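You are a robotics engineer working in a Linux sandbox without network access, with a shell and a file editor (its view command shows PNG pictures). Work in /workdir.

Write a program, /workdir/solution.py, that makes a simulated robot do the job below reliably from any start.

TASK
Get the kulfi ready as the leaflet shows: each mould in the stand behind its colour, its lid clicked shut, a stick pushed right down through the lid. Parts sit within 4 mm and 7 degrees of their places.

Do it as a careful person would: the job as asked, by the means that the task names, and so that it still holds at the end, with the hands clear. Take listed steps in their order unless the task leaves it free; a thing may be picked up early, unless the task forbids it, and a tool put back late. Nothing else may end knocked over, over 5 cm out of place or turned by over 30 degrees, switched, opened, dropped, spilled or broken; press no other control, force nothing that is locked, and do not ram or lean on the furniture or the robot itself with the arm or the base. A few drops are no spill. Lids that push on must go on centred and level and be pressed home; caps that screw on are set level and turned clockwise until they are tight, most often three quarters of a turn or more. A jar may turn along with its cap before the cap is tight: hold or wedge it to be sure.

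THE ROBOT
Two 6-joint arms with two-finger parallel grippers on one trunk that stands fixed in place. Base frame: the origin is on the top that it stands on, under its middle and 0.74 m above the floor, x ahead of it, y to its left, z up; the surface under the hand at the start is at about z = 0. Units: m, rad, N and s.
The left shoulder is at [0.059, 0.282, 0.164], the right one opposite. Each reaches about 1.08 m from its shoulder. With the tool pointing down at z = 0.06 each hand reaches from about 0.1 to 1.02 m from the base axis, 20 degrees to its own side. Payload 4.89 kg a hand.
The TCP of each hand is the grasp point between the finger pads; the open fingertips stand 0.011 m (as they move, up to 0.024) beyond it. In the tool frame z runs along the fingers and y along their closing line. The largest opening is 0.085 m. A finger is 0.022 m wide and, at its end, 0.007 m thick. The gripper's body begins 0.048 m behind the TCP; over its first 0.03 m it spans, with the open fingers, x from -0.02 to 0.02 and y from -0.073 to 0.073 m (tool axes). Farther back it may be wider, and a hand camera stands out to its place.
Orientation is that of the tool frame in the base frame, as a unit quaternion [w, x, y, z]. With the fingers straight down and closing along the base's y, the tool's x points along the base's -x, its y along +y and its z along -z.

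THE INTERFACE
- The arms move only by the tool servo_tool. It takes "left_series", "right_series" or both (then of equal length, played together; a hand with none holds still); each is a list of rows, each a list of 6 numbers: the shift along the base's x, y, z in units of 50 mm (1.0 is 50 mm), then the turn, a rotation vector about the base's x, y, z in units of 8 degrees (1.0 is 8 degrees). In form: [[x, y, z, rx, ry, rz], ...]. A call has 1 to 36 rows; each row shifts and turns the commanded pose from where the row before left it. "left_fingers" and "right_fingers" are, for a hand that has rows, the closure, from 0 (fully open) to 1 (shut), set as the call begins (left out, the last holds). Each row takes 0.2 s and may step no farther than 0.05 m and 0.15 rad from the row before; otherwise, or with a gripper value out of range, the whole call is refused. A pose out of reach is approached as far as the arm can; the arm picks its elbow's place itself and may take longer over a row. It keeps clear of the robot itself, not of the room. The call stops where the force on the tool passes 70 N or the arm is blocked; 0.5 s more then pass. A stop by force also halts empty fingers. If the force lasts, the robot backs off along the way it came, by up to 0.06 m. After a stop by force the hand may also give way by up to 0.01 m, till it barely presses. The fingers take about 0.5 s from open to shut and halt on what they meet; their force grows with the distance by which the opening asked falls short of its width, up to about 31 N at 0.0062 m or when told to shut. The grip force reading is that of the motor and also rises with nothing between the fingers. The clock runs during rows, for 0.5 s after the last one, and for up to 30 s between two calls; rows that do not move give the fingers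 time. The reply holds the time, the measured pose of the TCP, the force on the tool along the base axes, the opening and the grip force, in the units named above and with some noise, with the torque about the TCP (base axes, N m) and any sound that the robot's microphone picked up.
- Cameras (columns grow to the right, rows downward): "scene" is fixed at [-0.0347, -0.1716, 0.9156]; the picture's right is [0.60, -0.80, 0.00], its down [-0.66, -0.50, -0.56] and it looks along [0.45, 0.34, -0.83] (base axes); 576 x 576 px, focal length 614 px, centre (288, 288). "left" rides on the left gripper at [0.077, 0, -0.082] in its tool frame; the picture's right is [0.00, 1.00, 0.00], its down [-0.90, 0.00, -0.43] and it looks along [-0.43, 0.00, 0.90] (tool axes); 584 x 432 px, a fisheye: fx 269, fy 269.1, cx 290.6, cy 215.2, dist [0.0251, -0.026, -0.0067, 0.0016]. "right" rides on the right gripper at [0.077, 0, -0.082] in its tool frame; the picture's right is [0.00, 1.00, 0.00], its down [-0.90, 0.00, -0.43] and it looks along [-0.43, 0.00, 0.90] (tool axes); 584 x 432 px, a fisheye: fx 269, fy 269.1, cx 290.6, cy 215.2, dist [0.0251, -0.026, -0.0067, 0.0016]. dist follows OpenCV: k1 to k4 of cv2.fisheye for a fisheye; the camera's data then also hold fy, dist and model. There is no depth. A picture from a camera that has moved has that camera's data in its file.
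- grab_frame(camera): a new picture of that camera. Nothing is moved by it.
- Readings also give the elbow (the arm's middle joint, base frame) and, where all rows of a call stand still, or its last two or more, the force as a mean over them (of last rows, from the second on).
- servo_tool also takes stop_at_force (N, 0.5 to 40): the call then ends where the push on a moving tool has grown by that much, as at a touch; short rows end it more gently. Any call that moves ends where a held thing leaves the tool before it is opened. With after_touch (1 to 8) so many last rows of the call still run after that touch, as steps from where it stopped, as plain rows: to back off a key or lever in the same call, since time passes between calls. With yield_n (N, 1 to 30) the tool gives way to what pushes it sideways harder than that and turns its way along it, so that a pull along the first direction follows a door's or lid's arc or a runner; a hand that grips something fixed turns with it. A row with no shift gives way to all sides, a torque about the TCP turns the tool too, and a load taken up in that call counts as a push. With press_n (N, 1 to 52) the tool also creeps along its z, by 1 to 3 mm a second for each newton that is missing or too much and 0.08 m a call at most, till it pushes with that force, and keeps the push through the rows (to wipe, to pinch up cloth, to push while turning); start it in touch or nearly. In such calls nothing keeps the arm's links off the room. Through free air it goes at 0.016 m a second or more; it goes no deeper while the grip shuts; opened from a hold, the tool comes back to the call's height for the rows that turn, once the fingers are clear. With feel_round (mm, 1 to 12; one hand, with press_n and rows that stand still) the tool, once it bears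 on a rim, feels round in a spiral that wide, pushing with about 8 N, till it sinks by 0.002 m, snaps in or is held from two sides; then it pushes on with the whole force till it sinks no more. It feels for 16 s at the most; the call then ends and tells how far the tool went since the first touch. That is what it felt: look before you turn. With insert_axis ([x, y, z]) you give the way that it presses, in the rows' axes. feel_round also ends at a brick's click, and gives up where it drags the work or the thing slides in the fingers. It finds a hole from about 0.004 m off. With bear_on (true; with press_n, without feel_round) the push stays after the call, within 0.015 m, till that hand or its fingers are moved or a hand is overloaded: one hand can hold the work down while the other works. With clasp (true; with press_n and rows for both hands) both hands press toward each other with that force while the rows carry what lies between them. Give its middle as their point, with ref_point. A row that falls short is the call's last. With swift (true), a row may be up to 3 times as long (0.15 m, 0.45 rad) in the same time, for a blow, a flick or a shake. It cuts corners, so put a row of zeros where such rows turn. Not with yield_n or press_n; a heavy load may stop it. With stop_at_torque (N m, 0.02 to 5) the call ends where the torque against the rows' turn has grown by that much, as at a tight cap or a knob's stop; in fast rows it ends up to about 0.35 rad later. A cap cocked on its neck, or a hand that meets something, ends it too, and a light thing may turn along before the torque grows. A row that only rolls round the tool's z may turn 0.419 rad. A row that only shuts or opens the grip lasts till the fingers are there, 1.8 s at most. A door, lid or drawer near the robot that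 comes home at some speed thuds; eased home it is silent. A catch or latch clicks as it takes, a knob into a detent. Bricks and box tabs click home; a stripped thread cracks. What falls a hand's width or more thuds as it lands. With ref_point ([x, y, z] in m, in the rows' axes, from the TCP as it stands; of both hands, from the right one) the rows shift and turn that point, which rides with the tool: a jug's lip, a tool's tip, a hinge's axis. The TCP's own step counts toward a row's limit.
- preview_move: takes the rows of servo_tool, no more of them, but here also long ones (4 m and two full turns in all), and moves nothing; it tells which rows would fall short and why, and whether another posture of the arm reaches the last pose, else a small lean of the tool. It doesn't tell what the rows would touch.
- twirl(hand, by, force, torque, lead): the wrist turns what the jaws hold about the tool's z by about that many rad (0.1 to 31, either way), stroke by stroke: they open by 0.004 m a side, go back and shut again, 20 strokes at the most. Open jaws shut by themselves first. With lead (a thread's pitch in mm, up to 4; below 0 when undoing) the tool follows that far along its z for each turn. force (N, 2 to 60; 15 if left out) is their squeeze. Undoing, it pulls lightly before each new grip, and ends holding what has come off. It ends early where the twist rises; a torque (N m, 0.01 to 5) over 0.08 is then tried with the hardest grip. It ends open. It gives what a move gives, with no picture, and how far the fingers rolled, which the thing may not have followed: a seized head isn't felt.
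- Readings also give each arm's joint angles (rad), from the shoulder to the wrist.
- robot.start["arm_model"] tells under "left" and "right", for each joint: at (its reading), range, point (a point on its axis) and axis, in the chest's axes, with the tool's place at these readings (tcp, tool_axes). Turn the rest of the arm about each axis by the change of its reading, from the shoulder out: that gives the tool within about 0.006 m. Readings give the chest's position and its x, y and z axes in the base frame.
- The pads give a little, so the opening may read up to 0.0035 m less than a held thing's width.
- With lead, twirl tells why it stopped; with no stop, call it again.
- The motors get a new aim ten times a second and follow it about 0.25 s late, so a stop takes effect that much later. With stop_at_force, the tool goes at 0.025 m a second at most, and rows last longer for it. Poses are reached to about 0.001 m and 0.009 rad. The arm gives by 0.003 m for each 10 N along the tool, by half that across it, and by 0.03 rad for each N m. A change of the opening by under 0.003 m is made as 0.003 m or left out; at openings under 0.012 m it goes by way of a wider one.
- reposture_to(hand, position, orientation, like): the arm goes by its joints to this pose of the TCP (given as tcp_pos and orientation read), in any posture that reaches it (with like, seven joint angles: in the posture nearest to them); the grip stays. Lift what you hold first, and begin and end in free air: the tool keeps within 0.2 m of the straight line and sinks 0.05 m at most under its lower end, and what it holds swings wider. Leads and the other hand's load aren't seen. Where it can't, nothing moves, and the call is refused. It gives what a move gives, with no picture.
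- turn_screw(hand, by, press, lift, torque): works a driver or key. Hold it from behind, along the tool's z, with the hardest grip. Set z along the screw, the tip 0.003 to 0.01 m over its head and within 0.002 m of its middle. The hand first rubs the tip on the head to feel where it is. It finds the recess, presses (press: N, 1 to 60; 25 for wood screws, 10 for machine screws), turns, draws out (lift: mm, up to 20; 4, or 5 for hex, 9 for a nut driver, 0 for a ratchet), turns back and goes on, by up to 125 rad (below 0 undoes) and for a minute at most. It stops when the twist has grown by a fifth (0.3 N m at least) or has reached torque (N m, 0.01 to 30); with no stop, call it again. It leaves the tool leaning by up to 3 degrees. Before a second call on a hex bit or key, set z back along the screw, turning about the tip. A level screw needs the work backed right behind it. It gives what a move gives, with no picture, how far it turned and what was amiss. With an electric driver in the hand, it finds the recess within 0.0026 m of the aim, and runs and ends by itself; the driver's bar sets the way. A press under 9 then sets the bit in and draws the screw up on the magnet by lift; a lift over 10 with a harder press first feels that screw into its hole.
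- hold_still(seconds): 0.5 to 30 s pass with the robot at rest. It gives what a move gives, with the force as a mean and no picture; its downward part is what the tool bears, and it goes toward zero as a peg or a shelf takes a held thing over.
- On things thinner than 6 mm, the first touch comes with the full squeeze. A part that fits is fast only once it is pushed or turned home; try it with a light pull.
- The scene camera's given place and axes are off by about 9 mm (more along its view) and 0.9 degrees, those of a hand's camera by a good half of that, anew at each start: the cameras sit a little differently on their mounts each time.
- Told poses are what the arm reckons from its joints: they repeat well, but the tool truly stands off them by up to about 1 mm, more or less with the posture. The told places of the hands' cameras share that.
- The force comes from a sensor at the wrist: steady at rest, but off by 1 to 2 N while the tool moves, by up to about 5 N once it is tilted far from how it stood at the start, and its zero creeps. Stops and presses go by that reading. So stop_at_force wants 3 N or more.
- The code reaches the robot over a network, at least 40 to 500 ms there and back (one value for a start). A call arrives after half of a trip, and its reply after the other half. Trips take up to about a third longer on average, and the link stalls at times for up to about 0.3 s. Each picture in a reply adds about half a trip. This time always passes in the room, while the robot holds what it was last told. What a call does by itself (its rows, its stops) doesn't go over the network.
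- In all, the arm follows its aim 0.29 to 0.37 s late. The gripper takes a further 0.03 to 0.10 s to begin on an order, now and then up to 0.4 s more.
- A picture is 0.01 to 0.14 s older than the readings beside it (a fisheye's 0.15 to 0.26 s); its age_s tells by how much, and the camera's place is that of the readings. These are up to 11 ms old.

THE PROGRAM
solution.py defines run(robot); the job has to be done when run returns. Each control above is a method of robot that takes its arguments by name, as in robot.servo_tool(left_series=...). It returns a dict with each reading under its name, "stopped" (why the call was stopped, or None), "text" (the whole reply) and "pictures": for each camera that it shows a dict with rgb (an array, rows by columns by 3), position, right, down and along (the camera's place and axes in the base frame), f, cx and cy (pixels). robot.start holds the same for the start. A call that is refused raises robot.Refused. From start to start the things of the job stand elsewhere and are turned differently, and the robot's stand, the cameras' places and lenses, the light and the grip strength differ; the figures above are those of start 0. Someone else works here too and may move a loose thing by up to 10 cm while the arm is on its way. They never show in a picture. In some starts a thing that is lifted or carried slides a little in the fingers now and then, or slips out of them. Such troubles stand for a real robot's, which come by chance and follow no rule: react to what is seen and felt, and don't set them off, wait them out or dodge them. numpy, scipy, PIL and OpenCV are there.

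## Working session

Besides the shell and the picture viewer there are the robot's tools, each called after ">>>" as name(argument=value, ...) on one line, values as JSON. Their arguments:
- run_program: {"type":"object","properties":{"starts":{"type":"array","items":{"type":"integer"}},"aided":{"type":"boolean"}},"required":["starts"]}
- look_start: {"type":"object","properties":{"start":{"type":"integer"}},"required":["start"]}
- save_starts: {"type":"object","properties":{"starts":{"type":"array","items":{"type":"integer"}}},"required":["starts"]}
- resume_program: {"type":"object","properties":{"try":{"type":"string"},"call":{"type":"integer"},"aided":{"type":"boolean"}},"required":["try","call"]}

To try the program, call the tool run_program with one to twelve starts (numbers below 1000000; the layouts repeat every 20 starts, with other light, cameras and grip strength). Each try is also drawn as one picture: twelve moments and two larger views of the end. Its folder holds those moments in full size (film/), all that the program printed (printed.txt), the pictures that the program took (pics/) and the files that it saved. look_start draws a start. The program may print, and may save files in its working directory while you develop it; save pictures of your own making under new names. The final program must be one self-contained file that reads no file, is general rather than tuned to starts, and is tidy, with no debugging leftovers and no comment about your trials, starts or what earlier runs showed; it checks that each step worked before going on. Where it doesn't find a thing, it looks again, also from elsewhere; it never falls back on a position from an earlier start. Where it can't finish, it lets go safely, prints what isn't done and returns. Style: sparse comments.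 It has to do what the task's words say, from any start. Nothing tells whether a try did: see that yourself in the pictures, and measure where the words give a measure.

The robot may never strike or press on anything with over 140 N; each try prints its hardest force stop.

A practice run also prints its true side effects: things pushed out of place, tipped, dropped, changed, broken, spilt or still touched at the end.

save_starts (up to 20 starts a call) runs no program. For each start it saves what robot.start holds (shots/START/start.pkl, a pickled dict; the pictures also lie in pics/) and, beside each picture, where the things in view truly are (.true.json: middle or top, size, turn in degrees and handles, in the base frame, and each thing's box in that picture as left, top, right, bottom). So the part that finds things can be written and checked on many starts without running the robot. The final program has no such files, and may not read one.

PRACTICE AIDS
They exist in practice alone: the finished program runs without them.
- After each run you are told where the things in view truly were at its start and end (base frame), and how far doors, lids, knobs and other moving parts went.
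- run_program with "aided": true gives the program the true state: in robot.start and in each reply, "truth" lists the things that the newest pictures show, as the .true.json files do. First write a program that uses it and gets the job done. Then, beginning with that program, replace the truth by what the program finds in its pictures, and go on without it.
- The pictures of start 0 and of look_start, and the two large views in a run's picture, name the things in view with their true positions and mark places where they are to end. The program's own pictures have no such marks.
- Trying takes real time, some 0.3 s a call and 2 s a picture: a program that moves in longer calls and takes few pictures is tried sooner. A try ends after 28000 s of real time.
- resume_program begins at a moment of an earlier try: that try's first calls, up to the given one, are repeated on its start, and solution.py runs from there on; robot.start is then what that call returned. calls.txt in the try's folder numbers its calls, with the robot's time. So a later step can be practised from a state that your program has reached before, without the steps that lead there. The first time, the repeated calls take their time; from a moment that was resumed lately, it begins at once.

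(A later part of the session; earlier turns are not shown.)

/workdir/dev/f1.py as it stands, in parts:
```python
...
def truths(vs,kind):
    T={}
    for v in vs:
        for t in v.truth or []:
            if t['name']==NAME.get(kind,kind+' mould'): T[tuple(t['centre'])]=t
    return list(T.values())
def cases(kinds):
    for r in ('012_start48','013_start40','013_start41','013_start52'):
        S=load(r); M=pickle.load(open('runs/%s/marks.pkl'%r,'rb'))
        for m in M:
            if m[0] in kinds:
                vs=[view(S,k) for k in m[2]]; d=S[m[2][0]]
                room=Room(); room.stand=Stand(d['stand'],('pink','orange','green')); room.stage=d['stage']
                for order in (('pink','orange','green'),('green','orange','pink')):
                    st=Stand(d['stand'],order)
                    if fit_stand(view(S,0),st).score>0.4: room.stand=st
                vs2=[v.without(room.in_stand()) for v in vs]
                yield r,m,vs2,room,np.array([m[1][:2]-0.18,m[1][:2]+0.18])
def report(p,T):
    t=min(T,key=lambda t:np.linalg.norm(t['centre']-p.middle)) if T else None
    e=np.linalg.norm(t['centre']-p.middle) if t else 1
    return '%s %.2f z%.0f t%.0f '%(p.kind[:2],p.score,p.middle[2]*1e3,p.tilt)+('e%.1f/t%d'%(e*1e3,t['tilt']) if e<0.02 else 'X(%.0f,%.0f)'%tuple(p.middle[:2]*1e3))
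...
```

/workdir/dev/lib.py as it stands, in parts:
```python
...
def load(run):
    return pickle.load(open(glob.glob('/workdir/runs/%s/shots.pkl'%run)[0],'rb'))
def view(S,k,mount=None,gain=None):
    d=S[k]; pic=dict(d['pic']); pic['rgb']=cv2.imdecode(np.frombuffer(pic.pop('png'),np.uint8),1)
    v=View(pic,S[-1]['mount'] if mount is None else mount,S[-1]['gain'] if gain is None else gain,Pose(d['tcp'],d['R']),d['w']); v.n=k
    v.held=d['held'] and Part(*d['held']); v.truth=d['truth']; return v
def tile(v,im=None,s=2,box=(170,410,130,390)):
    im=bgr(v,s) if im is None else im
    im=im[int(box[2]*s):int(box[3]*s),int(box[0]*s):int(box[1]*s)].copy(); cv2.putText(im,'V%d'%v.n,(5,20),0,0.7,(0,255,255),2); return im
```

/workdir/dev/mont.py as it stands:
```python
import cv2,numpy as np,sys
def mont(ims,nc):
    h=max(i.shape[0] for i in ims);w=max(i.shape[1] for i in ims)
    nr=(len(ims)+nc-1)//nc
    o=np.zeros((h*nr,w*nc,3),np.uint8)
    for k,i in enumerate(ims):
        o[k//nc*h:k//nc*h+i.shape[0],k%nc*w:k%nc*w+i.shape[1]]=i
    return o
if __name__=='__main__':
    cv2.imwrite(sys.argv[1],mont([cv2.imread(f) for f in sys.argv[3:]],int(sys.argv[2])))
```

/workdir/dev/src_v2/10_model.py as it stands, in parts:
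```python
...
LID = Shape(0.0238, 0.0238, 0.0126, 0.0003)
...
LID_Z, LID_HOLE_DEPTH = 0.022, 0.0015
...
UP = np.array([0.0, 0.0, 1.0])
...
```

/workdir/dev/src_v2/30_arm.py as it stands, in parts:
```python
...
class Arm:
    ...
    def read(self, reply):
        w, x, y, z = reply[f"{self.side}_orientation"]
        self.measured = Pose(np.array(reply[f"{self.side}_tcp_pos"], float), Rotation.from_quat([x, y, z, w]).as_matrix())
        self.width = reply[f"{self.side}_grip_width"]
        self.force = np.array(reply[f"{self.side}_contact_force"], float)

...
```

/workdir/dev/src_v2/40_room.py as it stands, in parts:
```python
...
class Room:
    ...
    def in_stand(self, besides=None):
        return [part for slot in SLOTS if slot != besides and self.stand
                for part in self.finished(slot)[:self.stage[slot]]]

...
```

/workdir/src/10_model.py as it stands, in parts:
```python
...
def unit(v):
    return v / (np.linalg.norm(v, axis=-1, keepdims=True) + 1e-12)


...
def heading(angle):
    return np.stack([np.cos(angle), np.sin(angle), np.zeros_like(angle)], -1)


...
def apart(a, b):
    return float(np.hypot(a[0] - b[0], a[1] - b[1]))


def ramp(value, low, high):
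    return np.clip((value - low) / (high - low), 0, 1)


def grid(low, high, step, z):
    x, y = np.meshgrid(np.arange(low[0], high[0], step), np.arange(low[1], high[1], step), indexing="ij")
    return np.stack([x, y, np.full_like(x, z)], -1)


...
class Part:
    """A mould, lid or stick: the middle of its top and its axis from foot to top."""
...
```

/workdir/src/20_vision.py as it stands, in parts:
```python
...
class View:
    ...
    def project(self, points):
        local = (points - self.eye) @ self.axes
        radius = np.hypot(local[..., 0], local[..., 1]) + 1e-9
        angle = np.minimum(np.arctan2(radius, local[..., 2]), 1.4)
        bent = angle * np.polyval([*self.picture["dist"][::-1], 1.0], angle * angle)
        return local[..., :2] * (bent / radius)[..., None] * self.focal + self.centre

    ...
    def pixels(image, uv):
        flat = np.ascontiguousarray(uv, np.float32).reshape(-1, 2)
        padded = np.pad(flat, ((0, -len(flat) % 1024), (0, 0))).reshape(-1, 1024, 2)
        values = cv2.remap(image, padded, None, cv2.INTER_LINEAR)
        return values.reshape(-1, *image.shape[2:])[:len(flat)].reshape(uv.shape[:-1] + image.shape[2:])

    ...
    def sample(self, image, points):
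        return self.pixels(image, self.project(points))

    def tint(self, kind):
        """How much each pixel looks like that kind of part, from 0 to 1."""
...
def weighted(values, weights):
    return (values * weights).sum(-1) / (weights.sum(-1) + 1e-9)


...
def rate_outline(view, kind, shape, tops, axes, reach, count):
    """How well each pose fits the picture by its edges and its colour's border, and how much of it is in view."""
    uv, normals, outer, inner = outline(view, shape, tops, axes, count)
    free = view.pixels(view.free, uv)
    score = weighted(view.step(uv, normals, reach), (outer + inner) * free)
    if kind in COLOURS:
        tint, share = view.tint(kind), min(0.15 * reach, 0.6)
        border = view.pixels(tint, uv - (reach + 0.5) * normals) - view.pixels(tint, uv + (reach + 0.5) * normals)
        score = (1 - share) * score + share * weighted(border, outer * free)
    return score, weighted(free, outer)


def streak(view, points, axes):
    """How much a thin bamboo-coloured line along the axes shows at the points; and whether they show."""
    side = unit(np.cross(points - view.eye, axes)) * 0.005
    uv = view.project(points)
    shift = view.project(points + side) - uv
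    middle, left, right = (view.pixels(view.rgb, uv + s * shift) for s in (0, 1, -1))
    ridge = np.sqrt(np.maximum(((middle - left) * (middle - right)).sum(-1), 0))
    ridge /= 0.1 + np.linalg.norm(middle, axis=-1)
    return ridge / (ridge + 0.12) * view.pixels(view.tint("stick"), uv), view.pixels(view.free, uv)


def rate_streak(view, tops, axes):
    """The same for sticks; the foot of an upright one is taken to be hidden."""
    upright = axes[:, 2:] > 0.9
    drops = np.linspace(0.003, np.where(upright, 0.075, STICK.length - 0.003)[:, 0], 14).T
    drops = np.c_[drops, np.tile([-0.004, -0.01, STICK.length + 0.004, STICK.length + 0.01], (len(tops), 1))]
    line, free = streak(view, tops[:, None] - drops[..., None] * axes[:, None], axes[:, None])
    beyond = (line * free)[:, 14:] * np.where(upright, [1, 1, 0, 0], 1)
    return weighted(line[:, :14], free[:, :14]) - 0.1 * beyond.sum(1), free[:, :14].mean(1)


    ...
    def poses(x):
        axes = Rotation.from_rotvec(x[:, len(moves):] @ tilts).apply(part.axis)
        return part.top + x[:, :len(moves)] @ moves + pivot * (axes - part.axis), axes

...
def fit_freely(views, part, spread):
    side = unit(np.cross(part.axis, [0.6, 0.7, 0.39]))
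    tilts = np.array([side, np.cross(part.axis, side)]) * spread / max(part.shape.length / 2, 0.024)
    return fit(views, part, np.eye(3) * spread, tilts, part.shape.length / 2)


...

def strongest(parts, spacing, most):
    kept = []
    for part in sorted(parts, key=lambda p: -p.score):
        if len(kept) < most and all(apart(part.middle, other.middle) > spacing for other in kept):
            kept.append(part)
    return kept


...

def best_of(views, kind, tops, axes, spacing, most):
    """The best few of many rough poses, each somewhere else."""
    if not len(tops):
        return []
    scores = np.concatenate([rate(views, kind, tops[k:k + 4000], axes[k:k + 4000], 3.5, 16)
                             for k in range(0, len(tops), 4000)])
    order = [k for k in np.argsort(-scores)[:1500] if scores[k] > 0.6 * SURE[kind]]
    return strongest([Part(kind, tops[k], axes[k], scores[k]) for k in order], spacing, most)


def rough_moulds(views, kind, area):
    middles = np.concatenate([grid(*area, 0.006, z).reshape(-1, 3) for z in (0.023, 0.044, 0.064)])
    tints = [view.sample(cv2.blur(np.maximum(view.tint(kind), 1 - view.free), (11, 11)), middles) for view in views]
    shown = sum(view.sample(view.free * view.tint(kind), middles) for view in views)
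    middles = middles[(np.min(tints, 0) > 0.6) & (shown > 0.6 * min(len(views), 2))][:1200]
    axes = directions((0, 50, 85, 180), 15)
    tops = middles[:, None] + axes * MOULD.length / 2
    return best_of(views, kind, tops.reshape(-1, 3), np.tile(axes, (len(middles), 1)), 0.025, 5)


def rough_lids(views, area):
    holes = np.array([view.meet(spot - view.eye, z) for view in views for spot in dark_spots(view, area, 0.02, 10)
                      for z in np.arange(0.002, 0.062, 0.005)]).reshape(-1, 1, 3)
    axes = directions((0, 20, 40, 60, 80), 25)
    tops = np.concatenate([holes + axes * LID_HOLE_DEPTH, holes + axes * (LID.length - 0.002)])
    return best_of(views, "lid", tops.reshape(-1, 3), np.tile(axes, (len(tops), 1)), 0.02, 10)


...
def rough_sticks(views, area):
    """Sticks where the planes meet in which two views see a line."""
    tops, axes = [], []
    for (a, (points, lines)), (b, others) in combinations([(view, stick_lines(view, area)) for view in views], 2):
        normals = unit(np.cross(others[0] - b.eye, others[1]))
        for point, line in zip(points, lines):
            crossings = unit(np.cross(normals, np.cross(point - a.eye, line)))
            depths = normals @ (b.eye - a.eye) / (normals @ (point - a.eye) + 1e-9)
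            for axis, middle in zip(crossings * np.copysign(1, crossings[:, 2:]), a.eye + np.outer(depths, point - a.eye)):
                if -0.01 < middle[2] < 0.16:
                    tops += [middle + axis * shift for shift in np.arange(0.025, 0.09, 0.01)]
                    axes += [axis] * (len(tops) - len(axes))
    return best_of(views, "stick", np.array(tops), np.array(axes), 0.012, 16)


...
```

View /workdir/dev/m1.png

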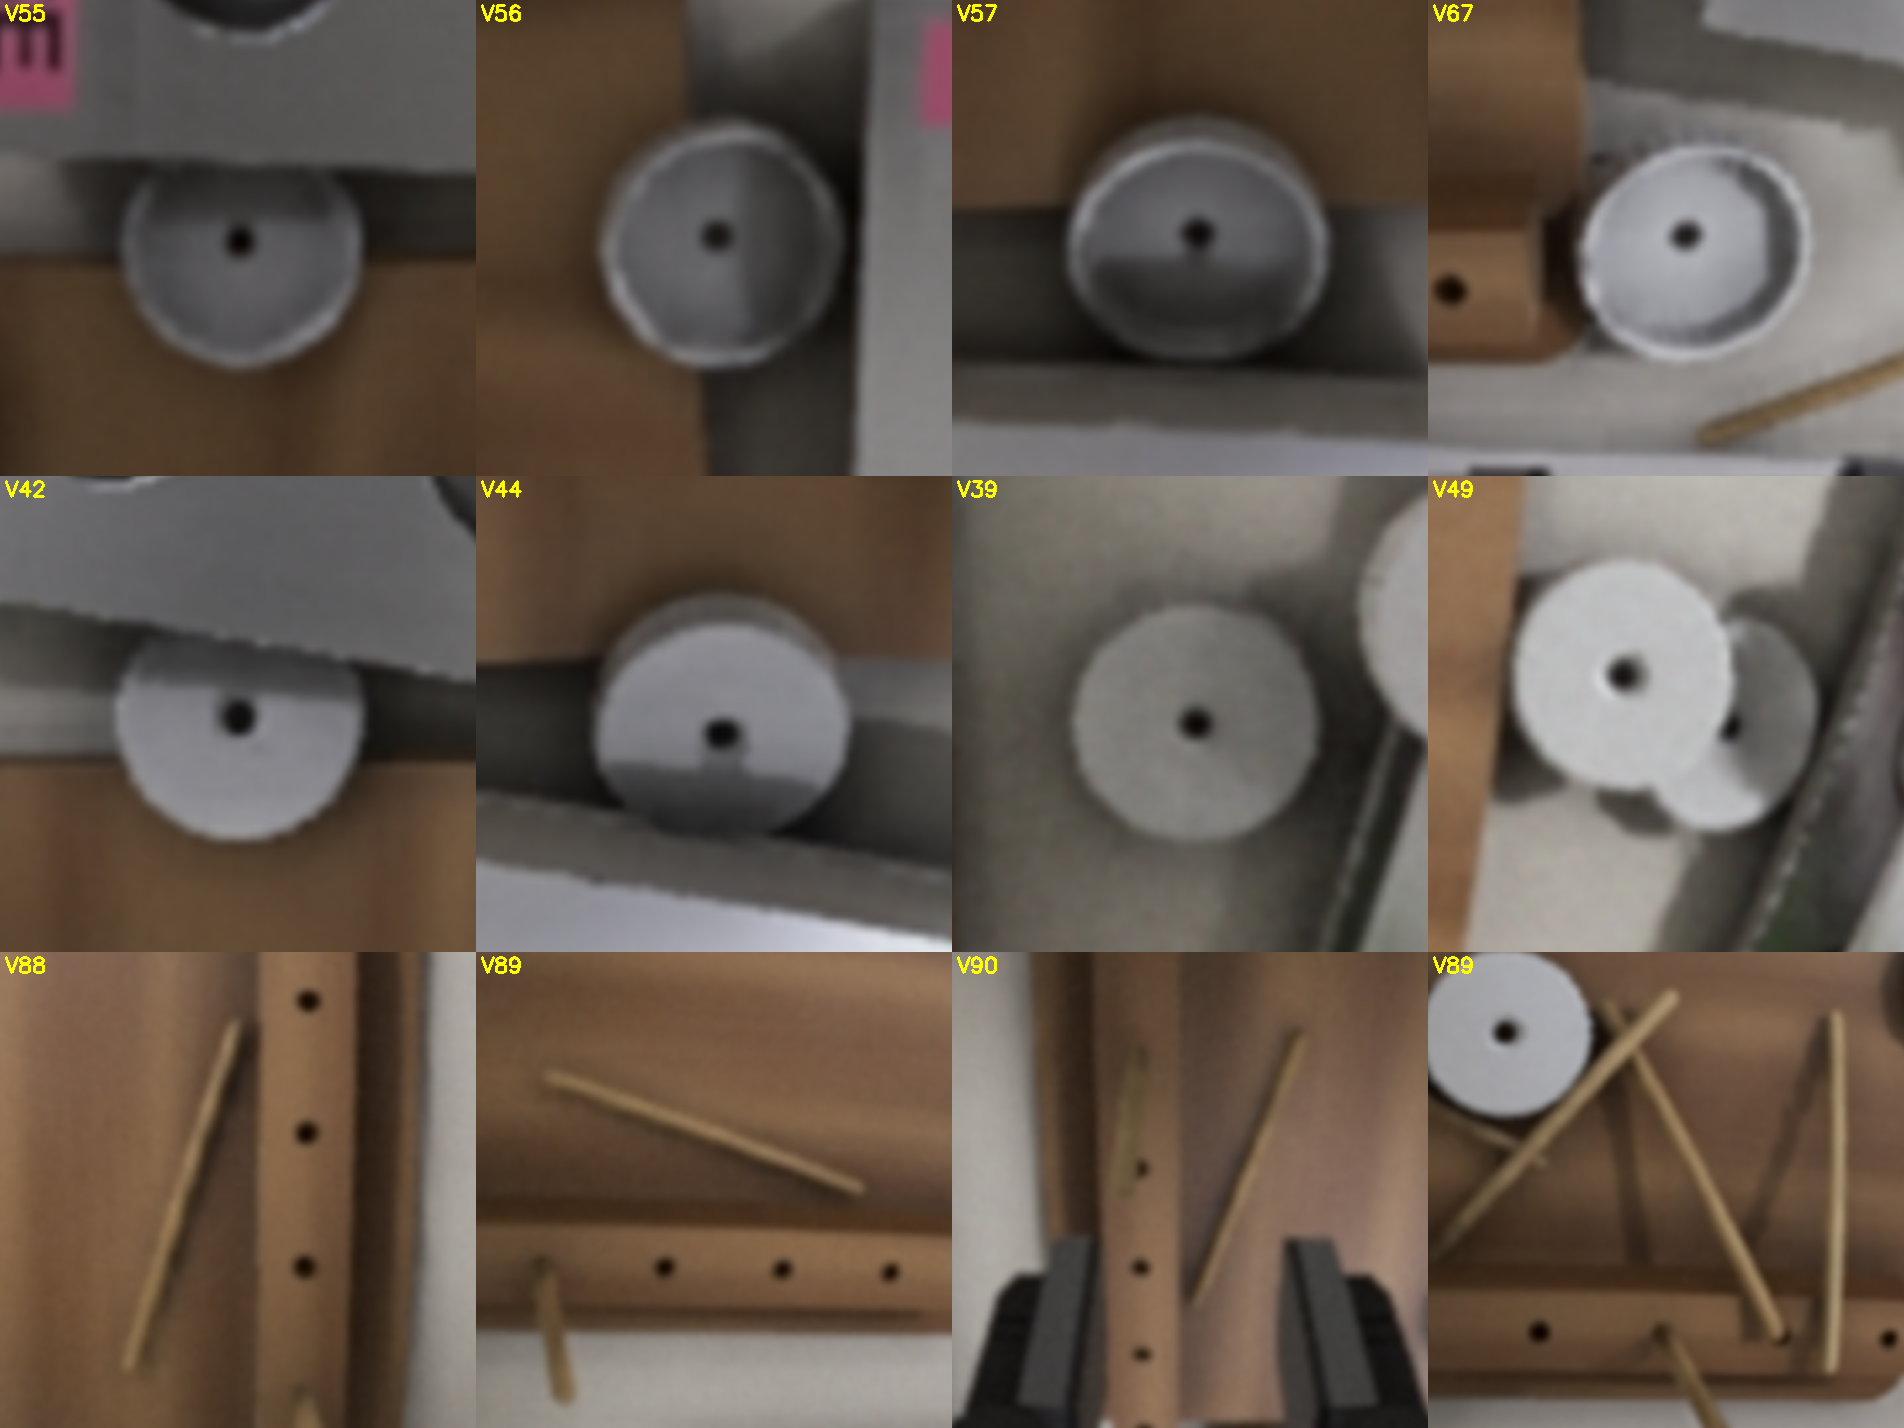

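```bash
cd /workdir; python3 - <<'E'
s=open('src/20_vision.py').read()
s=s.replace('''        score = (1 - share) * score + share * weighted(border, outer * free)
    return score, weighted(free, outer)
''','''        score = (1 - share) * score + share * weighted(border, outer * free)
    elif kind == "lid":
        side = unit(np.cross(axes, [0.6, 0.7, 0.39]))
        ring = np.stack([0 * side, side, -side, np.cross(axes, side), np.cross(side, axes)], 1)
        uv = view.project((tops - LID_HOLE_DEPTH * axes)[:, None] + 0.008 * ring)
        grey = view.pixels(view.rgb, uv).mean(-1)
        hole = (1 - grey[:, 0] / (grey[:, 1:].min(1) + 0.01)) * view.pixels(view.tint("lid"), uv[:, 1:]).mean(1)
        share = 0.3 * view.pixels(view.free, uv[:, 0]) * ramp(np.abs((unit(view.eye - tops) * axes).sum(1)), 0.1, 0.4)
        score = (1 - share) * score + share * np.maximum(hole, 0)
    return score, weighted(free, outer)
''')
s=s.replace('''    tops = np.concatenate([holes + axes * LID_HOLE_DEPTH, holes + axes * (LID.length - 0.002)])
    return best_of(views, "lid", tops.reshape(-1, 3), np.tile(axes, (len(tops), 1)), 0.02, 10)''','''    axes = np.r_[axes, -axes]
    return best_of(views, "lid", (holes + axes * LID_HOLE_DEPTH).reshape(-1, 3), np.tile(axes, (len(holes), 1)), 0.02, 10)''')
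open('src/20_vision.py','w').write(s)
E
cat > dev/f3.py <<'E'
from f1 import *
for r,m,vs,room,area in cases(('lid',)):
    T=truths(vs,'lid'); out=[]
    ps=[]
    for p in rough_lids(vs,area):
        a=fit_freely(vs,p,0.003); b=fit_freely(vs,Part('lid',a.top-a.axis*0.003,-a.axis),0.003)
        a,b=sorted((a,b),key=lambda q:-q.score); a.other=b.score; ps.append(a)
    print(r[9:],m[2][0],' | '.join(report(p,T)[3:]+' o%.2f'%p.other for p in strongest(ps,0.012,20)))
E
cat > dev/f4.py <<'E'
from f1 import *
import matplotlib; matplotlib.use('Agg'); import matplotlib.pyplot as plt
fig,ax=plt.subplots(2,2,figsize=(13,11)); ax=dict(zip(('48','40','41','52'),ax.ravel()))
for r,m,vs,room,area in cases(('stick',)):
    T=truths(vs,'stick')
    if not T: continue
    for p in strongest([fit_freely(vs,p,0.003) for p in rough_sticks(vs,area)],0.012,20):
        e=min(np.linalg.norm(t['centre']-p.middle) for t in T)
        if 0.006<e<0.03 or p.score<0.45: continue
        for v in vs:
            pts=p.top-np.linspace(0.005,0.075 if p.tilt<20 else 0.105,20)[:,None]*p.axis
            if v.sample(v.free,pts).mean()<0.7: continue
            c=np.median(v.sample(v.rgb,pts),0); ax[r[9:]].plot(np.log(c[0]/c[1]),np.log(c[1]/c[2]),('go' if p.tilt>20 else 'bo') if e<0.006 else 'rx')
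for k,a in ax.items(): a.set_title(k); a.grid(); a.set_xlim(0,0.7); a.set_ylim(0,1.1)
plt.tight_layout(); plt.savefig('dev/m1.png',dpi=70)
E
python3 dev/f3.py & python3 dev/f4.py; wait
```

```text
48 33 0.64 z50 t3 e1.3/t0 o0.60 | 0.56 z32 t122 X(212,287) o0.56 | 0.48 z2 t109 X(235,280) o0.45 | 0.47 z57 t106 X(231,231) o0.40 | 0.47 z50 t61 X(308,210) o0.45 | 0.47 z32 t105 X(227,254) o0.46 | 0.46 z20 t65 X(321,228) o0.42 | 0.45 z14 t83 X(383,80) o0.45 | 0.44 z6 t121 X(333,250) o0.44 | 0.43 z17 t103 X(303,137) o0.42
48 38 0.76 z7 t6 X(285,56) o0.73 | 0.75 z17 t2 e1.2/t0 o0.65 | 0.67 z10 t110 X(413,252) o0.57 | 0.66 z50 t3 e1.2/t0 o0.59 | 0.58 z33 t57 X(402,227) o0.58 | 0.55 z11 t67 X(444,177) o0.55 | 0.51 z56 t122 X(381,210) o0.51 | 0.50 z17 t119 X(232,241) o0.45 | 0.45 z2 t121 X(202,-134) o0.44 | 0.45 z11 t123 X(211,249) o0.45
48 43 0.71 z14 t19 e1.4/t19 o0.63 | 0.67 z50 t2 e1.3/t0 o0.59 | 0.66 z68 t75 X(400,214) o0.65 | 0.64 z6 t18 X(286,61) o0.60 | 0.59 z33 t127 X(413,227) o0.59 | 0.51 z-2 t68 X(451,183) o0.48 | 0.48 z29 t62 X(232,219) o0.48 | 0.44 z34 t82 X(294,82) o0.44 | 0.42 z-1 t59 X(391,82) o0.41 | 0.41 z44 t81 X(295,140) o0.41
48 48 0.83 z16 t5 X(318,-126) o0.80 | 0.81 z16 t2 e1.2/t0 o0.75 | 0.72 z14 t25 e1.4/t19 o0.69 | 0.59 z-3 t127 X(349,69) o0.58 | 0.58 z6 t125 X(317,76) o0.52 | 0.57 z14 t49 X(284,70) o0.55 | 0.53 z16 t85 X(305,26) o0.52 | 0.53 z30 t47 X(288,55) o0.52 | 0.52 z14 t111 X(301,58) o0.52 | 0.51 z29 t128 X(262,63) o0.51
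40 37 0.83 z16 t1 e1.3/t0 o0.77 | 0.81 z16 t2 X(339,-139) o0.77 | 0.77 z14 t18 e0.7/t18 o0.67 | 0.65 z14 t155 X(432,75) o0.63 | 0.60 z45 t41 X(404,66) o0.52 | 0.53 z61 t110 X(403,40) o0.48 | 0.50 z13 t111 X(417,86) o0.49
40 42 0.75 z15 t18 e1.7/t18 o0.66 | 0.72 z19 t150 X(294,65) o0.70 | 0.62 z12 t157 X(432,75) o0.59 | 0.53 z49 t115 X(374,248) o0.53 | 0.49 z15 t51 X(469,-6) o0.48
41 39 0.81 z15 t2 e1.4/t0 o0.74 | 0.78 z16 t3 X(339,-61) o0.74 | 0.78 z15 t8 e1.3/t0 o0.72 | 0.74 z16 t5 X(339,-140) o0.63 | 0.74 z15 t1 e1.0/t0 o0.69
41 50 0.82 z15 t3 X(344,-89) o0.78 | 0.80 z15 t6 e1.2/t0 o0.76 | 0.66 z27 t162 e10.8/t0 o0.64
41 55 0.77 z15 t3 e0.7/t0 o0.71 | 0.69 z17 t116 X(344,-89) o0.67 | 0.68 z15 t177 e1.7/t162 o0.61 | 0.64 z42 t120 X(314,278) o0.61 | 0.53 z8 t74 X(290,284) o0.53 | 0.51 z32 t106 X(284,269) o0.49 | 0.50 z56 t82 X(283,249) o0.46 | 0.49 z46 t97 X(314,79) o0.48
52 35 0.74 z18 t4 e3.3/t0 o0.66 | 0.73 z18 t3 X(287,-60) o0.64 | 0.69 z51 t1 e1.5/t0 o0.63 | 0.53 z4 t107 X(196,283) o0.51 | 0.52 z26 t82 X(185,133) o0.52 | 0.50 z57 t116 X(207,262) o0.50 | 0.45 z12 t124 X(206,-99) o0.41 | 0.44 z-0 t57 X(44,9) o0.44
52 46 0.80 z17 t4 X(242,8) o0.76 | 0.69 z18 t2 e2.9/t0 o0.63 | 0.66 z51 t6 e0.7/t0 o0.60 | 0.48 z60 t97 X(299,184) o0.47 | 0.46 z12 t64 X(323,220) o0.46 | 0.41 z8 t54 X(203,-162) o0.40
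52 51 0.71 z16 t22 e1.8/t23 o0.61 | 0.69 z17 t42 X(243,11) o0.68 | 0.57 z50 t125 X(34,-9) o0.57 | 0.51 z21 t48 X(251,39) o0.51 | 0.49 z44 t57 X(40,3) o0.49 | 0.48 z37 t115 X(352,-319) o0.48 | 0.48 z-0 t54 X(98,-345) o0.47 | 0.48 z-4 t59 X(375,-327) o0.47 | 0.46 z28 t53 X(29,11) o0.45 | 0.43 z41 t88 X(244,-14) o0.38Traceback (most recent call last):
  File "/workdir/dev/f4.py", line 2, in <module>
    import matplotlib; matplotlib.use('Agg'); import matplotlib.pyplot as plt
    ^^^^^^^^^^^^^^^^^
ModuleNotFoundError: No module named 'matplotlib'
```

View /workdir/dev/m1.png

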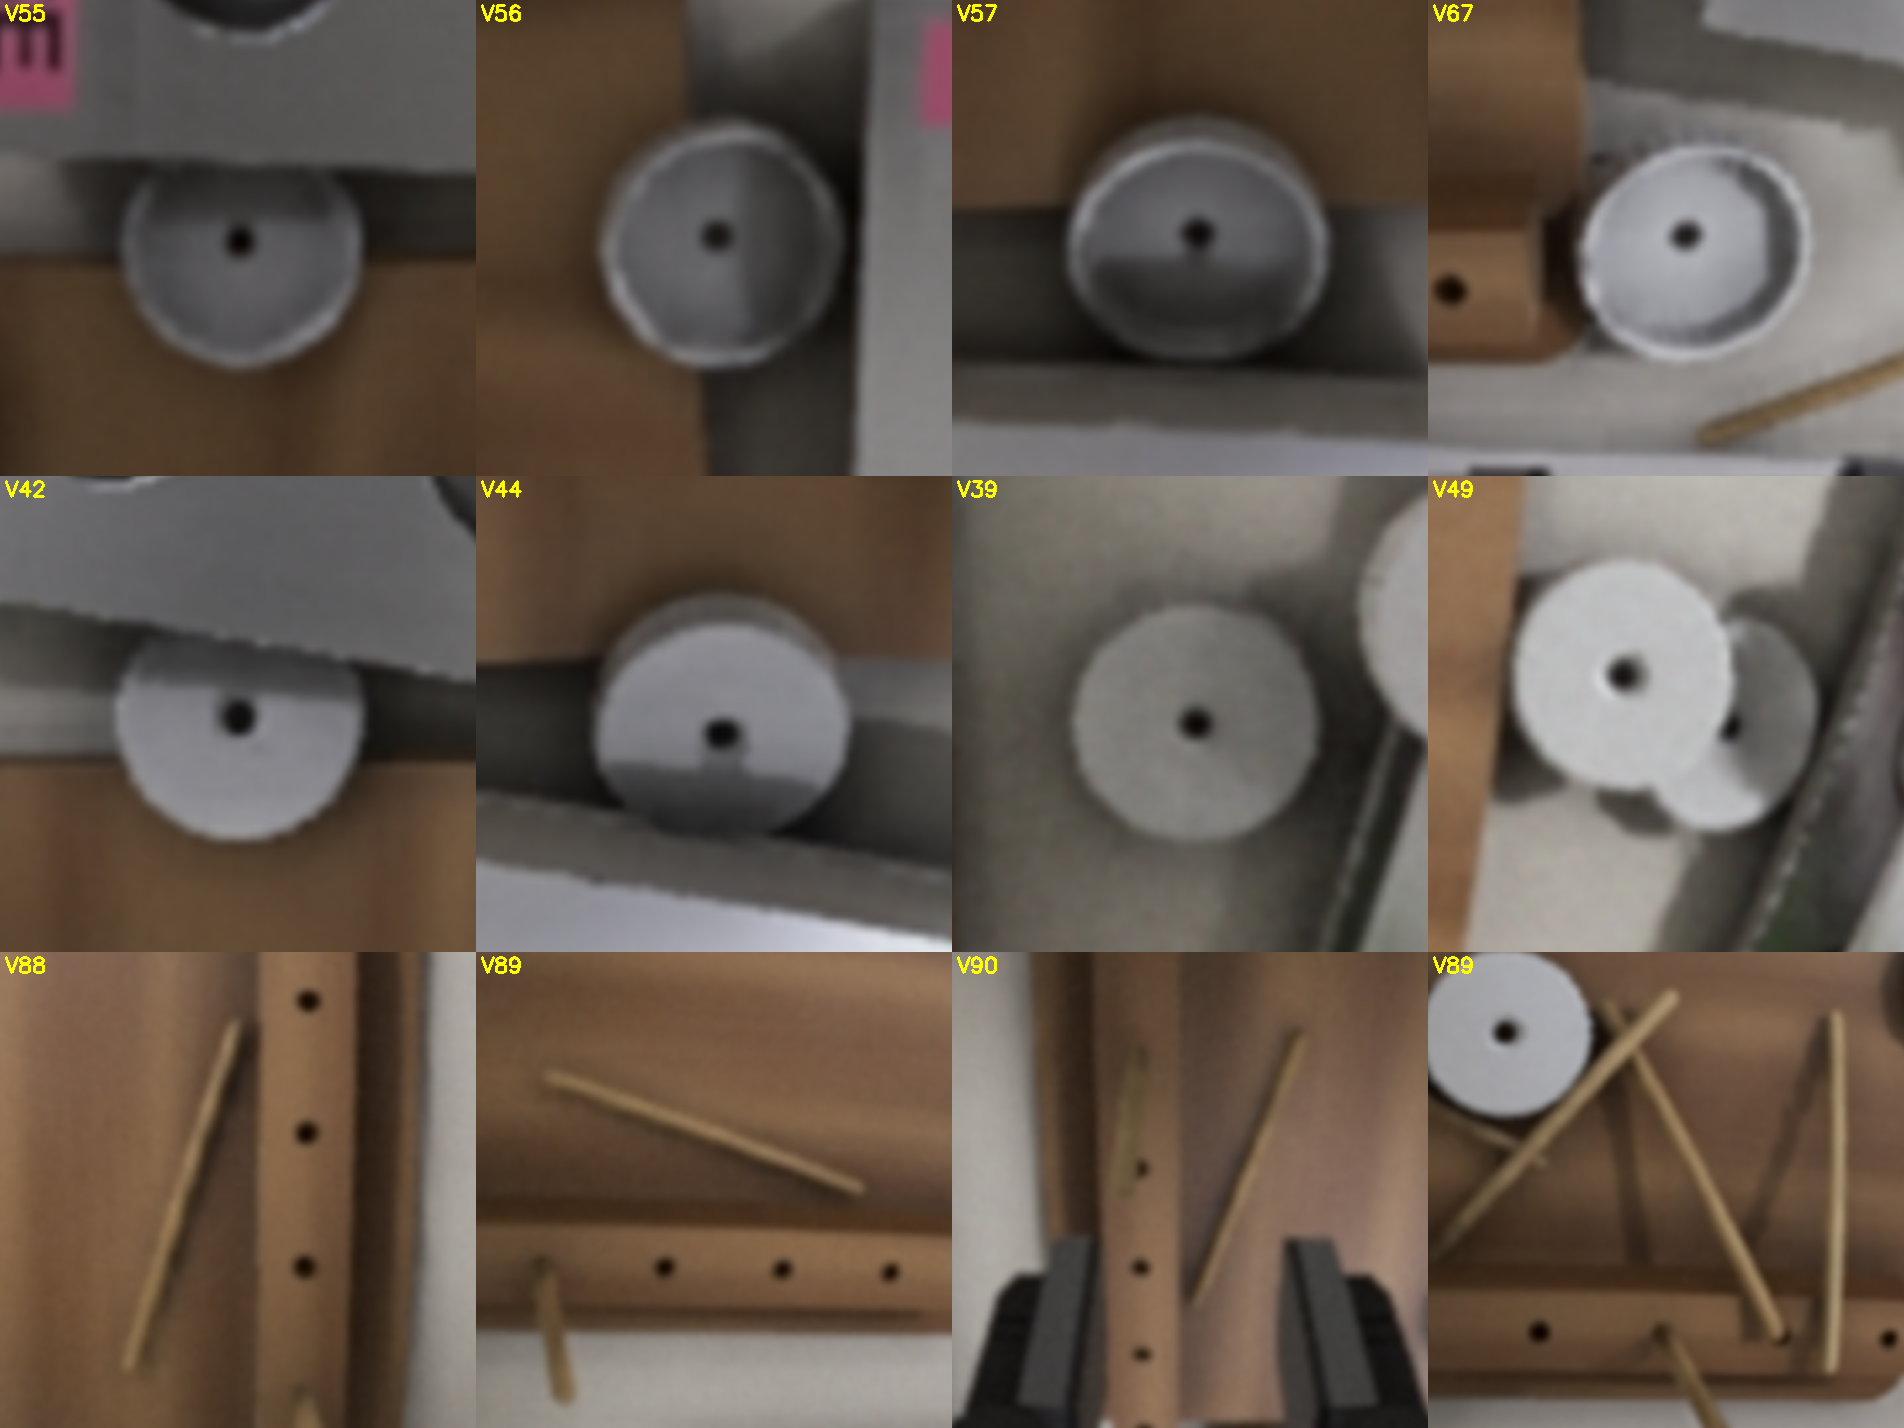

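```bash
cd /workdir; python3 - <<'E'
s=open('src/20_vision.py').read()
a=s.index('''    elif kind == "lid":
        side = unit'''); b=s.index("def streak")
s=s[:a]+'''    elif kind == "lid":
        score = 0.6 * score + rate_lid_face(view, tops, axes)
    return score, weighted(free, outer)


def rate_lid_face(view, tops, axes):
    """How well a lid's face shows: white, with a dark hole, and with a bright rim only from below."""
    side = unit(np.cross(axes, [0.6, 0.7, 0.39]))
    x, y, _ = heading(np.arange(8) * np.pi / 4).T[..., None]
    ring = x * side[:, None] + y * np.cross(axes, side)[:, None]
    facing = (unit(view.eye - tops) * axes).sum(1)
    holes, faces = (tops - depth * axes for depth in (LID_HOLE_DEPTH, LID.length * (facing[:, None] < 0)))
    uv = view.project(np.stack([holes[:, None] + 0 * ring, holes[:, None] + 0.008 * ring,
                                faces[:, None] + 0.018 * ring, faces[:, None] + 0.022 * ring]))
    hole, round_hole, inside, rim = view.pixels(view.rgb, uv).mean(-1) + 0.01
    free = view.pixels(view.free, uv)
    dark = ramp(1 - hole[:, 0] / np.sort(round_hole, 1)[:, 2], 0, 1)
    hollow = weighted(ramp(rim / inside, 0.97, 1.1) - 0.5, free[3]) * -np.sign(facing) + 0.5
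    white = weighted(view.pixels(view.tint("lid"), uv[2]), free[2])
    shown = free[0, :, 0] * ramp(np.abs(facing), 0.15, 0.45)
    return 0.1 + shown * (0.28 * dark + 0.12 * hollow - 0.1) - 0.3 * ramp(white, 0.9, 0.2)


'''+s[b:]
s=s.replace('''def strongest(parts, spacing, most):
    kept = []
    for part in sorted(parts, key=lambda p: -p.score):
        if len(kept) < most and all(apart(part.middle, other.middle) > spacing for other in kept):
''','''def strongest(parts, spacing, most, lever=0.0):
    """The best parts that differ by the spacing; with a lever, their axes count too."""
    kept = []
    for part in sorted(parts, key=lambda p: -p.score):
        if len(kept) < most and all(apart(part.middle, other.middle) + lever * np.linalg.norm(part.axis - other.axis)
                                    > spacing for other in kept):
''')
s=s.replace('''def best_of(views, kind, tops, axes, spacing, most):
    """The best few of many rough poses, each somewhere else."""''','''def best_of(views, kind, tops, axes):
    """The best few of many rough poses."""''')
s=s.replace("for k in order], spacing, most)","for k in order], 0.025, 24, 0.03)")
s=s.replace("(len(middles), 1)), 0.025, 5)","(len(middles), 1)))").replace("(len(holes), 1)), 0.02, 10)","(len(holes), 1)))").replace("np.array(axes), 0.012, 16)","np.array(axes))")
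s=s.replace("[:1500] if","[:3000] if")
open('src/20_vision.py','w').write(s)
E
cat > dev/f3.py <<'E'
from f1 import *
for r,m,vs,room,area in cases(('lid',)):
    T=truths(vs,'lid'); out=[]; t0=time.time()
    ps=[fit_freely(vs,p,0.003) for p in rough_lids(vs,area)]
    for p in ps: p.other=max([0]+[q.score for q in ps if q.axis@p.axis<0 and apart(q.middle,p.middle)<0.02])
    print(r[9:],m[2][0],'%.0fs'%(time.time()-t0),' | '.join(report(p,T)[3:]+' o%.2f'%p.other for p in strongest(ps,0.02,20) if p.score>0.45))
E
cat > dev/f4.py <<'E'
from f1 import *
from collections import defaultdict
D=defaultdict(list)
for r,m,vs,room,area in cases(('stick',)):
    T=truths(vs,'stick')
    if not T: continue
    for p in strongest([fit_freely(vs,p,0.003) for p in rough_sticks(vs,area)],0.012,20):
        e=min(np.linalg.norm(t['centre']-p.middle) for t in T)
        if 0.006<e<0.03 or p.score<0.45: continue
        for v in vs:
            pts=p.top-np.linspace(0.005,0.075 if p.tilt<20 else 0.105,20)[:,None]*p.axis
            if v.sample(v.free,pts).mean()<0.7: continue
            c=np.median(v.sample(v.rgb,pts),0); h=cv2.cvtColor(c[None,None].astype(np.float32),cv2.COLOR_RGB2HSV)[0,0]
            D[r[9:],('lying' if p.tilt>20 else 'standing') if e<0.006 else 'false'].append([h[0],h[1]*100,h[2]*100])
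for k in sorted(D): print(k,len(D[k]),np.percentile(D[k],[5,25,50,75,95],axis=0).T.round().astype(int).tolist())
E
python3 dev/f3.py & python3 dev/f4.py > dev/o2.txt; wait; cat dev/o2.txt
```

```text
48 33 5s 0.66 z50 t3 e1.4/t0 o0.54
48 38 6s 0.78 z17 t2 e1.3/t0 o0.60 | 0.77 z7 t7 X(285,56) o0.65 | 0.68 z50 t3 e1.4/t0 o0.55
48 43 6s 0.73 z14 t16 e1.5/t19 o0.59 | 0.69 z51 t4 e1.4/t0 o0.57 | 0.64 z6 t16 X(286,60) o0.57
48 48 6s 0.83 z16 t8 X(319,-126) o0.71 | 0.82 z16 t4 e1.2/t0 o0.68 | 0.74 z15 t22 e2.0/t19 o0.61
40 37 5s 0.83 z17 t1 e1.8/t0 o0.69 | 0.82 z17 t3 X(339,-139) o0.68 | 0.79 z14 t16 e0.7/t18 o0.60 | 0.65 z4 t26 X(431,73) o0.64
40 42 5s 0.74 z14 t19 X(295,66) o0.64 | 0.67 z18 t32 e3.6/t18 o0.60 | 0.63 z8 t68 X(433,73) o0.60
41 39 6s 0.82 z15 t2 e1.5/t0 o0.66 | 0.80 z16 t4 X(339,-61) o0.66 | 0.78 z16 t3 e0.7/t0 o0.65 | 0.77 z15 t2 e1.0/t0 o0.62 | 0.65 z16 t5 X(339,-140) o0.00
41 50 6s 0.83 z15 t4 X(344,-89) o0.70 | 0.81 z15 t7 e1.1/t0 o0.68 | 0.59 z16 t8 e1.5/t0 o0.54
41 55 6s 0.78 z15 t3 e0.6/t0 o0.63 | 0.65 z17 t3 X(343,-88) o0.57 | 0.65 z14 t170 e0.4/t162 o0.61
52 35 5s 0.77 z18 t3 e3.1/t0 o0.60 | 0.75 z18 t4 X(287,-59) o0.60 | 0.71 z51 t0 e1.4/t0 o0.56
52 46 5s 0.82 z16 t3 X(242,8) o0.68 | 0.72 z18 t2 e3.2/t0 o0.57 | 0.65 z50 t1 e1.6/t0 o0.52
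52 51 5s 0.75 z15 t7 X(243,9) o0.61 | 0.73 z16 t21 e1.3/t23 o0.58
('40', 'false') 66 [[25, 26, 27, 29, 34], [40, 44, 46, 48, 53], [13, 17, 22, 35, 51]]
('40', 'lying') 15 [[32, 33, 34, 35, 35], [36, 39, 40, 41, 43], [40, 43, 51, 55, 60]]
('40', 'standing') 6 [[33, 34, 34, 34, 36], [41, 42, 42, 42, 43], [40, 42, 44, 46, 46]]
('41', 'false') 86 [[26, 26, 27, 29, 33], [43, 48, 52, 53, 57], [14, 16, 21, 28, 47]]
('41', 'lying') 14 [[33, 33, 34, 34, 36], [34, 41, 43, 44, 48], [33, 45, 49, 53, 58]]
('41', 'standing') 9 [[33, 33, 34, 34, 35], [41, 42, 42, 43, 45], [38, 41, 43, 44, 48]]
('48', 'false') 9 [[22, 27, 28, 28, 29], [41, 48, 54, 79, 80], [23, 24, 43, 56, 58]]
('48', 'lying') 3 [[33, 34, 34, 35, 35], [44, 44, 44, 44, 45], [41, 41, 41, 41, 41]]
('52', 'false') 50 [[26, 27, 28, 29, 30], [40, 47, 49, 52, 54], [17, 19, 26, 30, 40]]
('52', 'lying') 10 [[26, 29, 33, 34, 34], [29, 39, 45, 47, 49], [26, 29, 32, 35, 40]]
```

```bash
cd /workdir; cat > dev/f5.py <<'E'
from lib import *
out=[]
for r in sorted(glob.glob('runs/0*/shots.pkl')):
    r=r.split('/')[1]
    if r<'006': continue
    try: S=load(r)
    except Exception: continue
    if len(S)<8 or not S[0]['truth'] or 'gain' not in S[-1]: continue
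    T=[np.array(t['centre']) for t in S[0]['truth'] if t['name']=='bamboo stick']; H=[];W=[]
    for k in (1,5,6):
        v=view(S,k)
        for c in T:
            pts=c+np.linspace(-0.02,0.05,15)[:,None]*UP
            if v.sample(v.free,pts).mean()<0.9: continue
            c=np.median(v.sample(v.rgb,pts),0); H.append(cv2.cvtColor(c[None,None].astype(np.float32),cv2.COLOR_RGB2HSV)[0,0,0])
        c=np.median(v.sample(v.rgb,np.mean(T,0)*[1,1,0]+[-0.04,0,0.009]+np.linspace(-0.08,0.08,30)[:,None]*[0,1,0]),0); W.append(cv2.cvtColor(c[None,None].astype(np.float32),cv2.COLOR_RGB2HSV)[0,0,0])
    if H: out.append('%s %s w%.0f'%(r[9:],np.percentile(H,[10,50,90]).round().astype(int),np.median(W)))
print(' | '.join(out))
E
python3 dev/f5.py
```

```text
0 [31 34 35] w29 | 0 [32 34 36] w29 | 2 [32 33 34] w29 | 3 [33 34 35] w30 | 5 [32 34 35] w29 | 0 [32 34 35] w30 | 10 [32 33 34] w29 | 11 [33 34 35] w30 | 12 [33 33 34] w29 | 16 [32 33 34] w29 | 3 [33 34 35] w30 | 9 [32 33 35] w30 | 21 [31 31 32] w27 | 23 [32 34 35] w30 | 24 [33 34 35] w30 | 26 [33 34 35] w30 | 28 [33 34 34] w30 | 32 [33 34 35] w30 | 33 [33 34 35] w31 | 34 [32 33 34] w29 | 37 [33 34 35] w30 | 39 [32 33 34] w30 | 48 [33 33 35] w30 | 40 [32 33 34] w29 | 41 [32 33 34] w29 | 43 [32 33 34] w30 | 52 [32 33 35] w29
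```

```bash
cd /workdir; python3 - <<'E'
s=open('src/20_vision.py').read()
a=s.index("    middle, left, right = (view.pixels"); b=s.index("def rate_streak")
s=s[:a]+'''    colours = np.array([view.pixels(view.rgb, uv + s * shift) for s in (0, 1, -1)])
    middle, left, right = colours
    ridge = np.sqrt(np.maximum(((middle - left) * (middle - right)).sum(-1), 0))
    ridge /= 0.1 + np.linalg.norm(middle, axis=-1)
    yellow = colours @ np.float32([-0.6, 1.6, -1]) / (colours[..., 0] + 0.05)
    bamboo = view.pixels(view.tint("stick"), uv) * ramp(yellow[0] - yellow[1:].max(0), -0.005, 0.03)
    return ridge / (ridge + 0.08) * bamboo, view.pixels(view.free, uv)


'''+s[b:]
open('src/20_vision.py','w').write(s)
E
cat > dev/f2.py <<'E'
from f1 import *
kind='stick'
for r,m,vs,room,area in cases((kind,)):
    t0=time.time(); T=truths(vs,kind)
    ps=[fit_freely(vs,p,0.003) for p in rough_sticks(vs,area)]
    ps=strongest(ps,0.012,20); out=[report(p,T) for p in ps if p.score>0.3]
    out+=['MISS %s t%d'%(t['centre'],t['tilt']) for t in T if np.abs(np.array(t['centre'][:2])-m[1][:2]).max()<0.18 and all(np.linalg.norm(t['centre']-p.middle)>0.02 for p in ps+room.in_stand()) and t['tilt']>0]
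    print(r[9:],m[2][0],'%.0fs'%(time.time()-t0),' | '.join(o[3:] if o[0]!='M' else o for o in out))
E
python3 dev/f2.py
```

```text
48 60 3s 0.61 z47 t92 e1.7/t90 | 0.47 z45 t91 X(303,64) | 0.42 z47 t88 e17.1/t90 | 0.36 z48 t91 X(306,137) | 0.35 z27 t87 X(389,265) | 0.34 z34 t79 X(361,265) | 0.33 z31 t77 X(404,261)
48 69 2s 0.35 z21 t76 X(285,55) | 0.31 z20 t75 X(307,52) | 0.31 z19 t82 X(263,60)
48 75 3s 0.71 z72 t0 X(379,-93) | 0.68 z74 t9 X(377,-199) | 0.60 z13 t91 X(295,-35) | 0.60 z37 t25 X(384,-212) | 0.48 z74 t39 X(219,-185) | 0.45 z31 t34 X(196,-209) | 0.44 z12 t89 X(320,-57) | 0.37 z16 t89 X(274,58) | 0.34 z56 t22 X(304,-52)
40 48 3s 0.72 z75 t2 e11.4/t0 | 0.60 z1 t92 e2.9/t90 | 0.49 z93 t6 X(427,-77) | 0.44 z67 t2 e3.2/t0 | 0.44 z2 t90 X(473,107)
40 60 3s 0.67 z44 t60 e3.3/t118 | 0.64 z1 t88 e4.6/t90 | 0.63 z66 t4 e5.3/t0 | 0.60 z76 t2 e11.9/t0 | 0.49 z3 t85 e15.5/t90 | 0.48 z125 t21 X(430,-38) | 0.46 z55 t61 e17.0/t0 | 0.42 z27 t61 X(466,-76) | 0.42 z65 t3 e1.7/t0
40 66 2s 0.65 z43 t61 e3.2/t119 | 0.64 z50 t55 e18.4/t119 | 0.62 z2 t90 e2.1/t90 | 0.46 z3 t90 X(473,109)
40 72 3s 0.69 z45 t59 e4.5/t119 | 0.65 z66 t0 e2.5/t0 | 0.54 z6 t97 e2.8/t96 | 0.52 z34 t57 e17.4/t119 | 0.49 z61 t59 X(412,-66) | 0.46 z4 t98 X(524,-166) | 0.39 z10 t84 X(479,-151)
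41 67 2s 0.72 z30 t71 e2.3/t109 | 0.67 z61 t1 e3.6/t0 | 0.64 z60 t1 e4.3/t0 | 0.62 z35 t74 e19.4/t109 | 0.58 z75 t2 e11.4/t0 | 0.42 z138 t16 X(401,-60) | 0.40 z84 t2 X(427,-43)
41 76 3s 0.73 z67 t1 e3.5/t0 | 0.72 z29 t72 e1.7/t109 | 0.65 z11 t94 e2.1/t90 | 0.63 z68 t8 e5.3/t0 | 0.61 z36 t69 e19.0/t109 | 0.58 z64 t1 e0.6/t0 | 0.54 z147 t9 X(423,-74) | 0.49 z12 t95 X(342,-153) | 0.47 z13 t86 X(368,-106) | 0.41 z-12 t5 X(432,-9)
41 82 3s 0.75 z30 t70 e3.4/t109 | 0.70 z12 t87 e1.8/t90 | 0.64 z31 t70 e1.8/t70 | 0.58 z23 t77 X(362,-45) | 0.57 z60 t2 e3.6/t0 | 0.54 z68 t2 e3.8/t0 | 0.51 z25 t69 e17.6/t70 | 0.51 z12 t89 X(341,-156) | 0.48 z39 t73 X(406,-22) | 0.41 z40 t75 X(408,7) | 0.37 z160 t36 X(390,-65)
41 88 3s 0.66 z28 t67 e4.1/t109 | 0.64 z66 t2 e2.1/t0 | 0.63 z12 t91 e1.5/t90 | 0.60 z11 t91 e14.8/t90 | 0.59 z29 t66 e1.6/t70 | 0.55 z134 t23 X(404,-129) | 0.54 z37 t61 X(401,-24) | 0.52 z19 t84 e2.3/t85 | 0.50 z-4 t5 X(430,-2) | 0.48 z37 t3 X(443,-33) | 0.48 z40 t69 X(405,6) | 0.46 z17 t66 X(359,11) | 0.46 z10 t89 X(338,-160) | 0.45 z15 t8 e14.8/t85 | 0.38 z127 t16 X(400,-60) | 0.36 z13 t76 X(347,-55) | 0.35 z131 t43 X(369,-34) | 0.32 z66 t18 X(364,-51)
52 63 3s 0.62 z14 t91 e2.9/t90 | 0.61 z69 t2 e4.6/t0 | 0.53 z92 t8 X(377,-115) | 0.51 z91 t7 X(375,-78) | 0.46 z14 t92 X(335,-82) | 0.40 z15 t91 X(351,-29)
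52 79 3s 0.64 z14 t91 e4.1/t90 | 0.58 z3 t92 e1.4/t90 | 0.51 z12 t92 e14.6/t90 | 0.50 z3 t91 X(384,83) | 0.41 z12 t90 X(348,-41) | 0.40 z13 t89 X(333,-90) | 0.36 z4 t91 X(333,65) | MISS [0.253, 0.209, 0.153] t35
52 88 3s 0.57 z16 t91 e5.0/t90 | 0.48 z173 t24 X(371,-97) | 0.43 z8 t85 e2.9/t95 | 0.40 z66 t1 e2.3/t0 | 0.37 z10 t82 X(328,-182) | 0.37 z16 t93 X(351,-32) | 0.36 z145 t54 X(346,-78) | 0.31 z11 t88 X(312,-176)
```

```bash
cd /workdir; python3 - <<'E' && echo ok
import sys; sys.path.insert(0,'dev')
from lib import *
S=load('013_start40'); ims=[]
for k in (0,10,12):
    v=view(S,k); P=grid((-0.1,-0.6),(0.85,1.05),0.003,0.0); im=(np.clip(v.sample(v.rgb,P),0,1)*255).astype(np.uint8)[::-1,::-1,::-1].copy()
    for y in np.arange(-0.4,1.01,0.2): x=int((1.05-y)/0.003); cv2.putText(im,'%.1f'%y,(x-10,12),0,0.4,(0,255,255)); cv2.line(im,(x,15),(x,25),(0,255,255))
    for x in np.arange(0,0.81,0.2): y=int((0.85-x)/0.003); cv2.putText(im,'%.1f'%x,(0,y+4),0,0.4,(0,255,255))
    ims.append(im)
f=sorted(glob.glob('runs/013_start40/film/*'))[-1]; im=cv2.imread(f); ims.append(cv2.resize(im,ims[0].shape[1::-1]))
cv2.imwrite('dev/m1.png',mont(ims,2))
E
```

```text
ok
```

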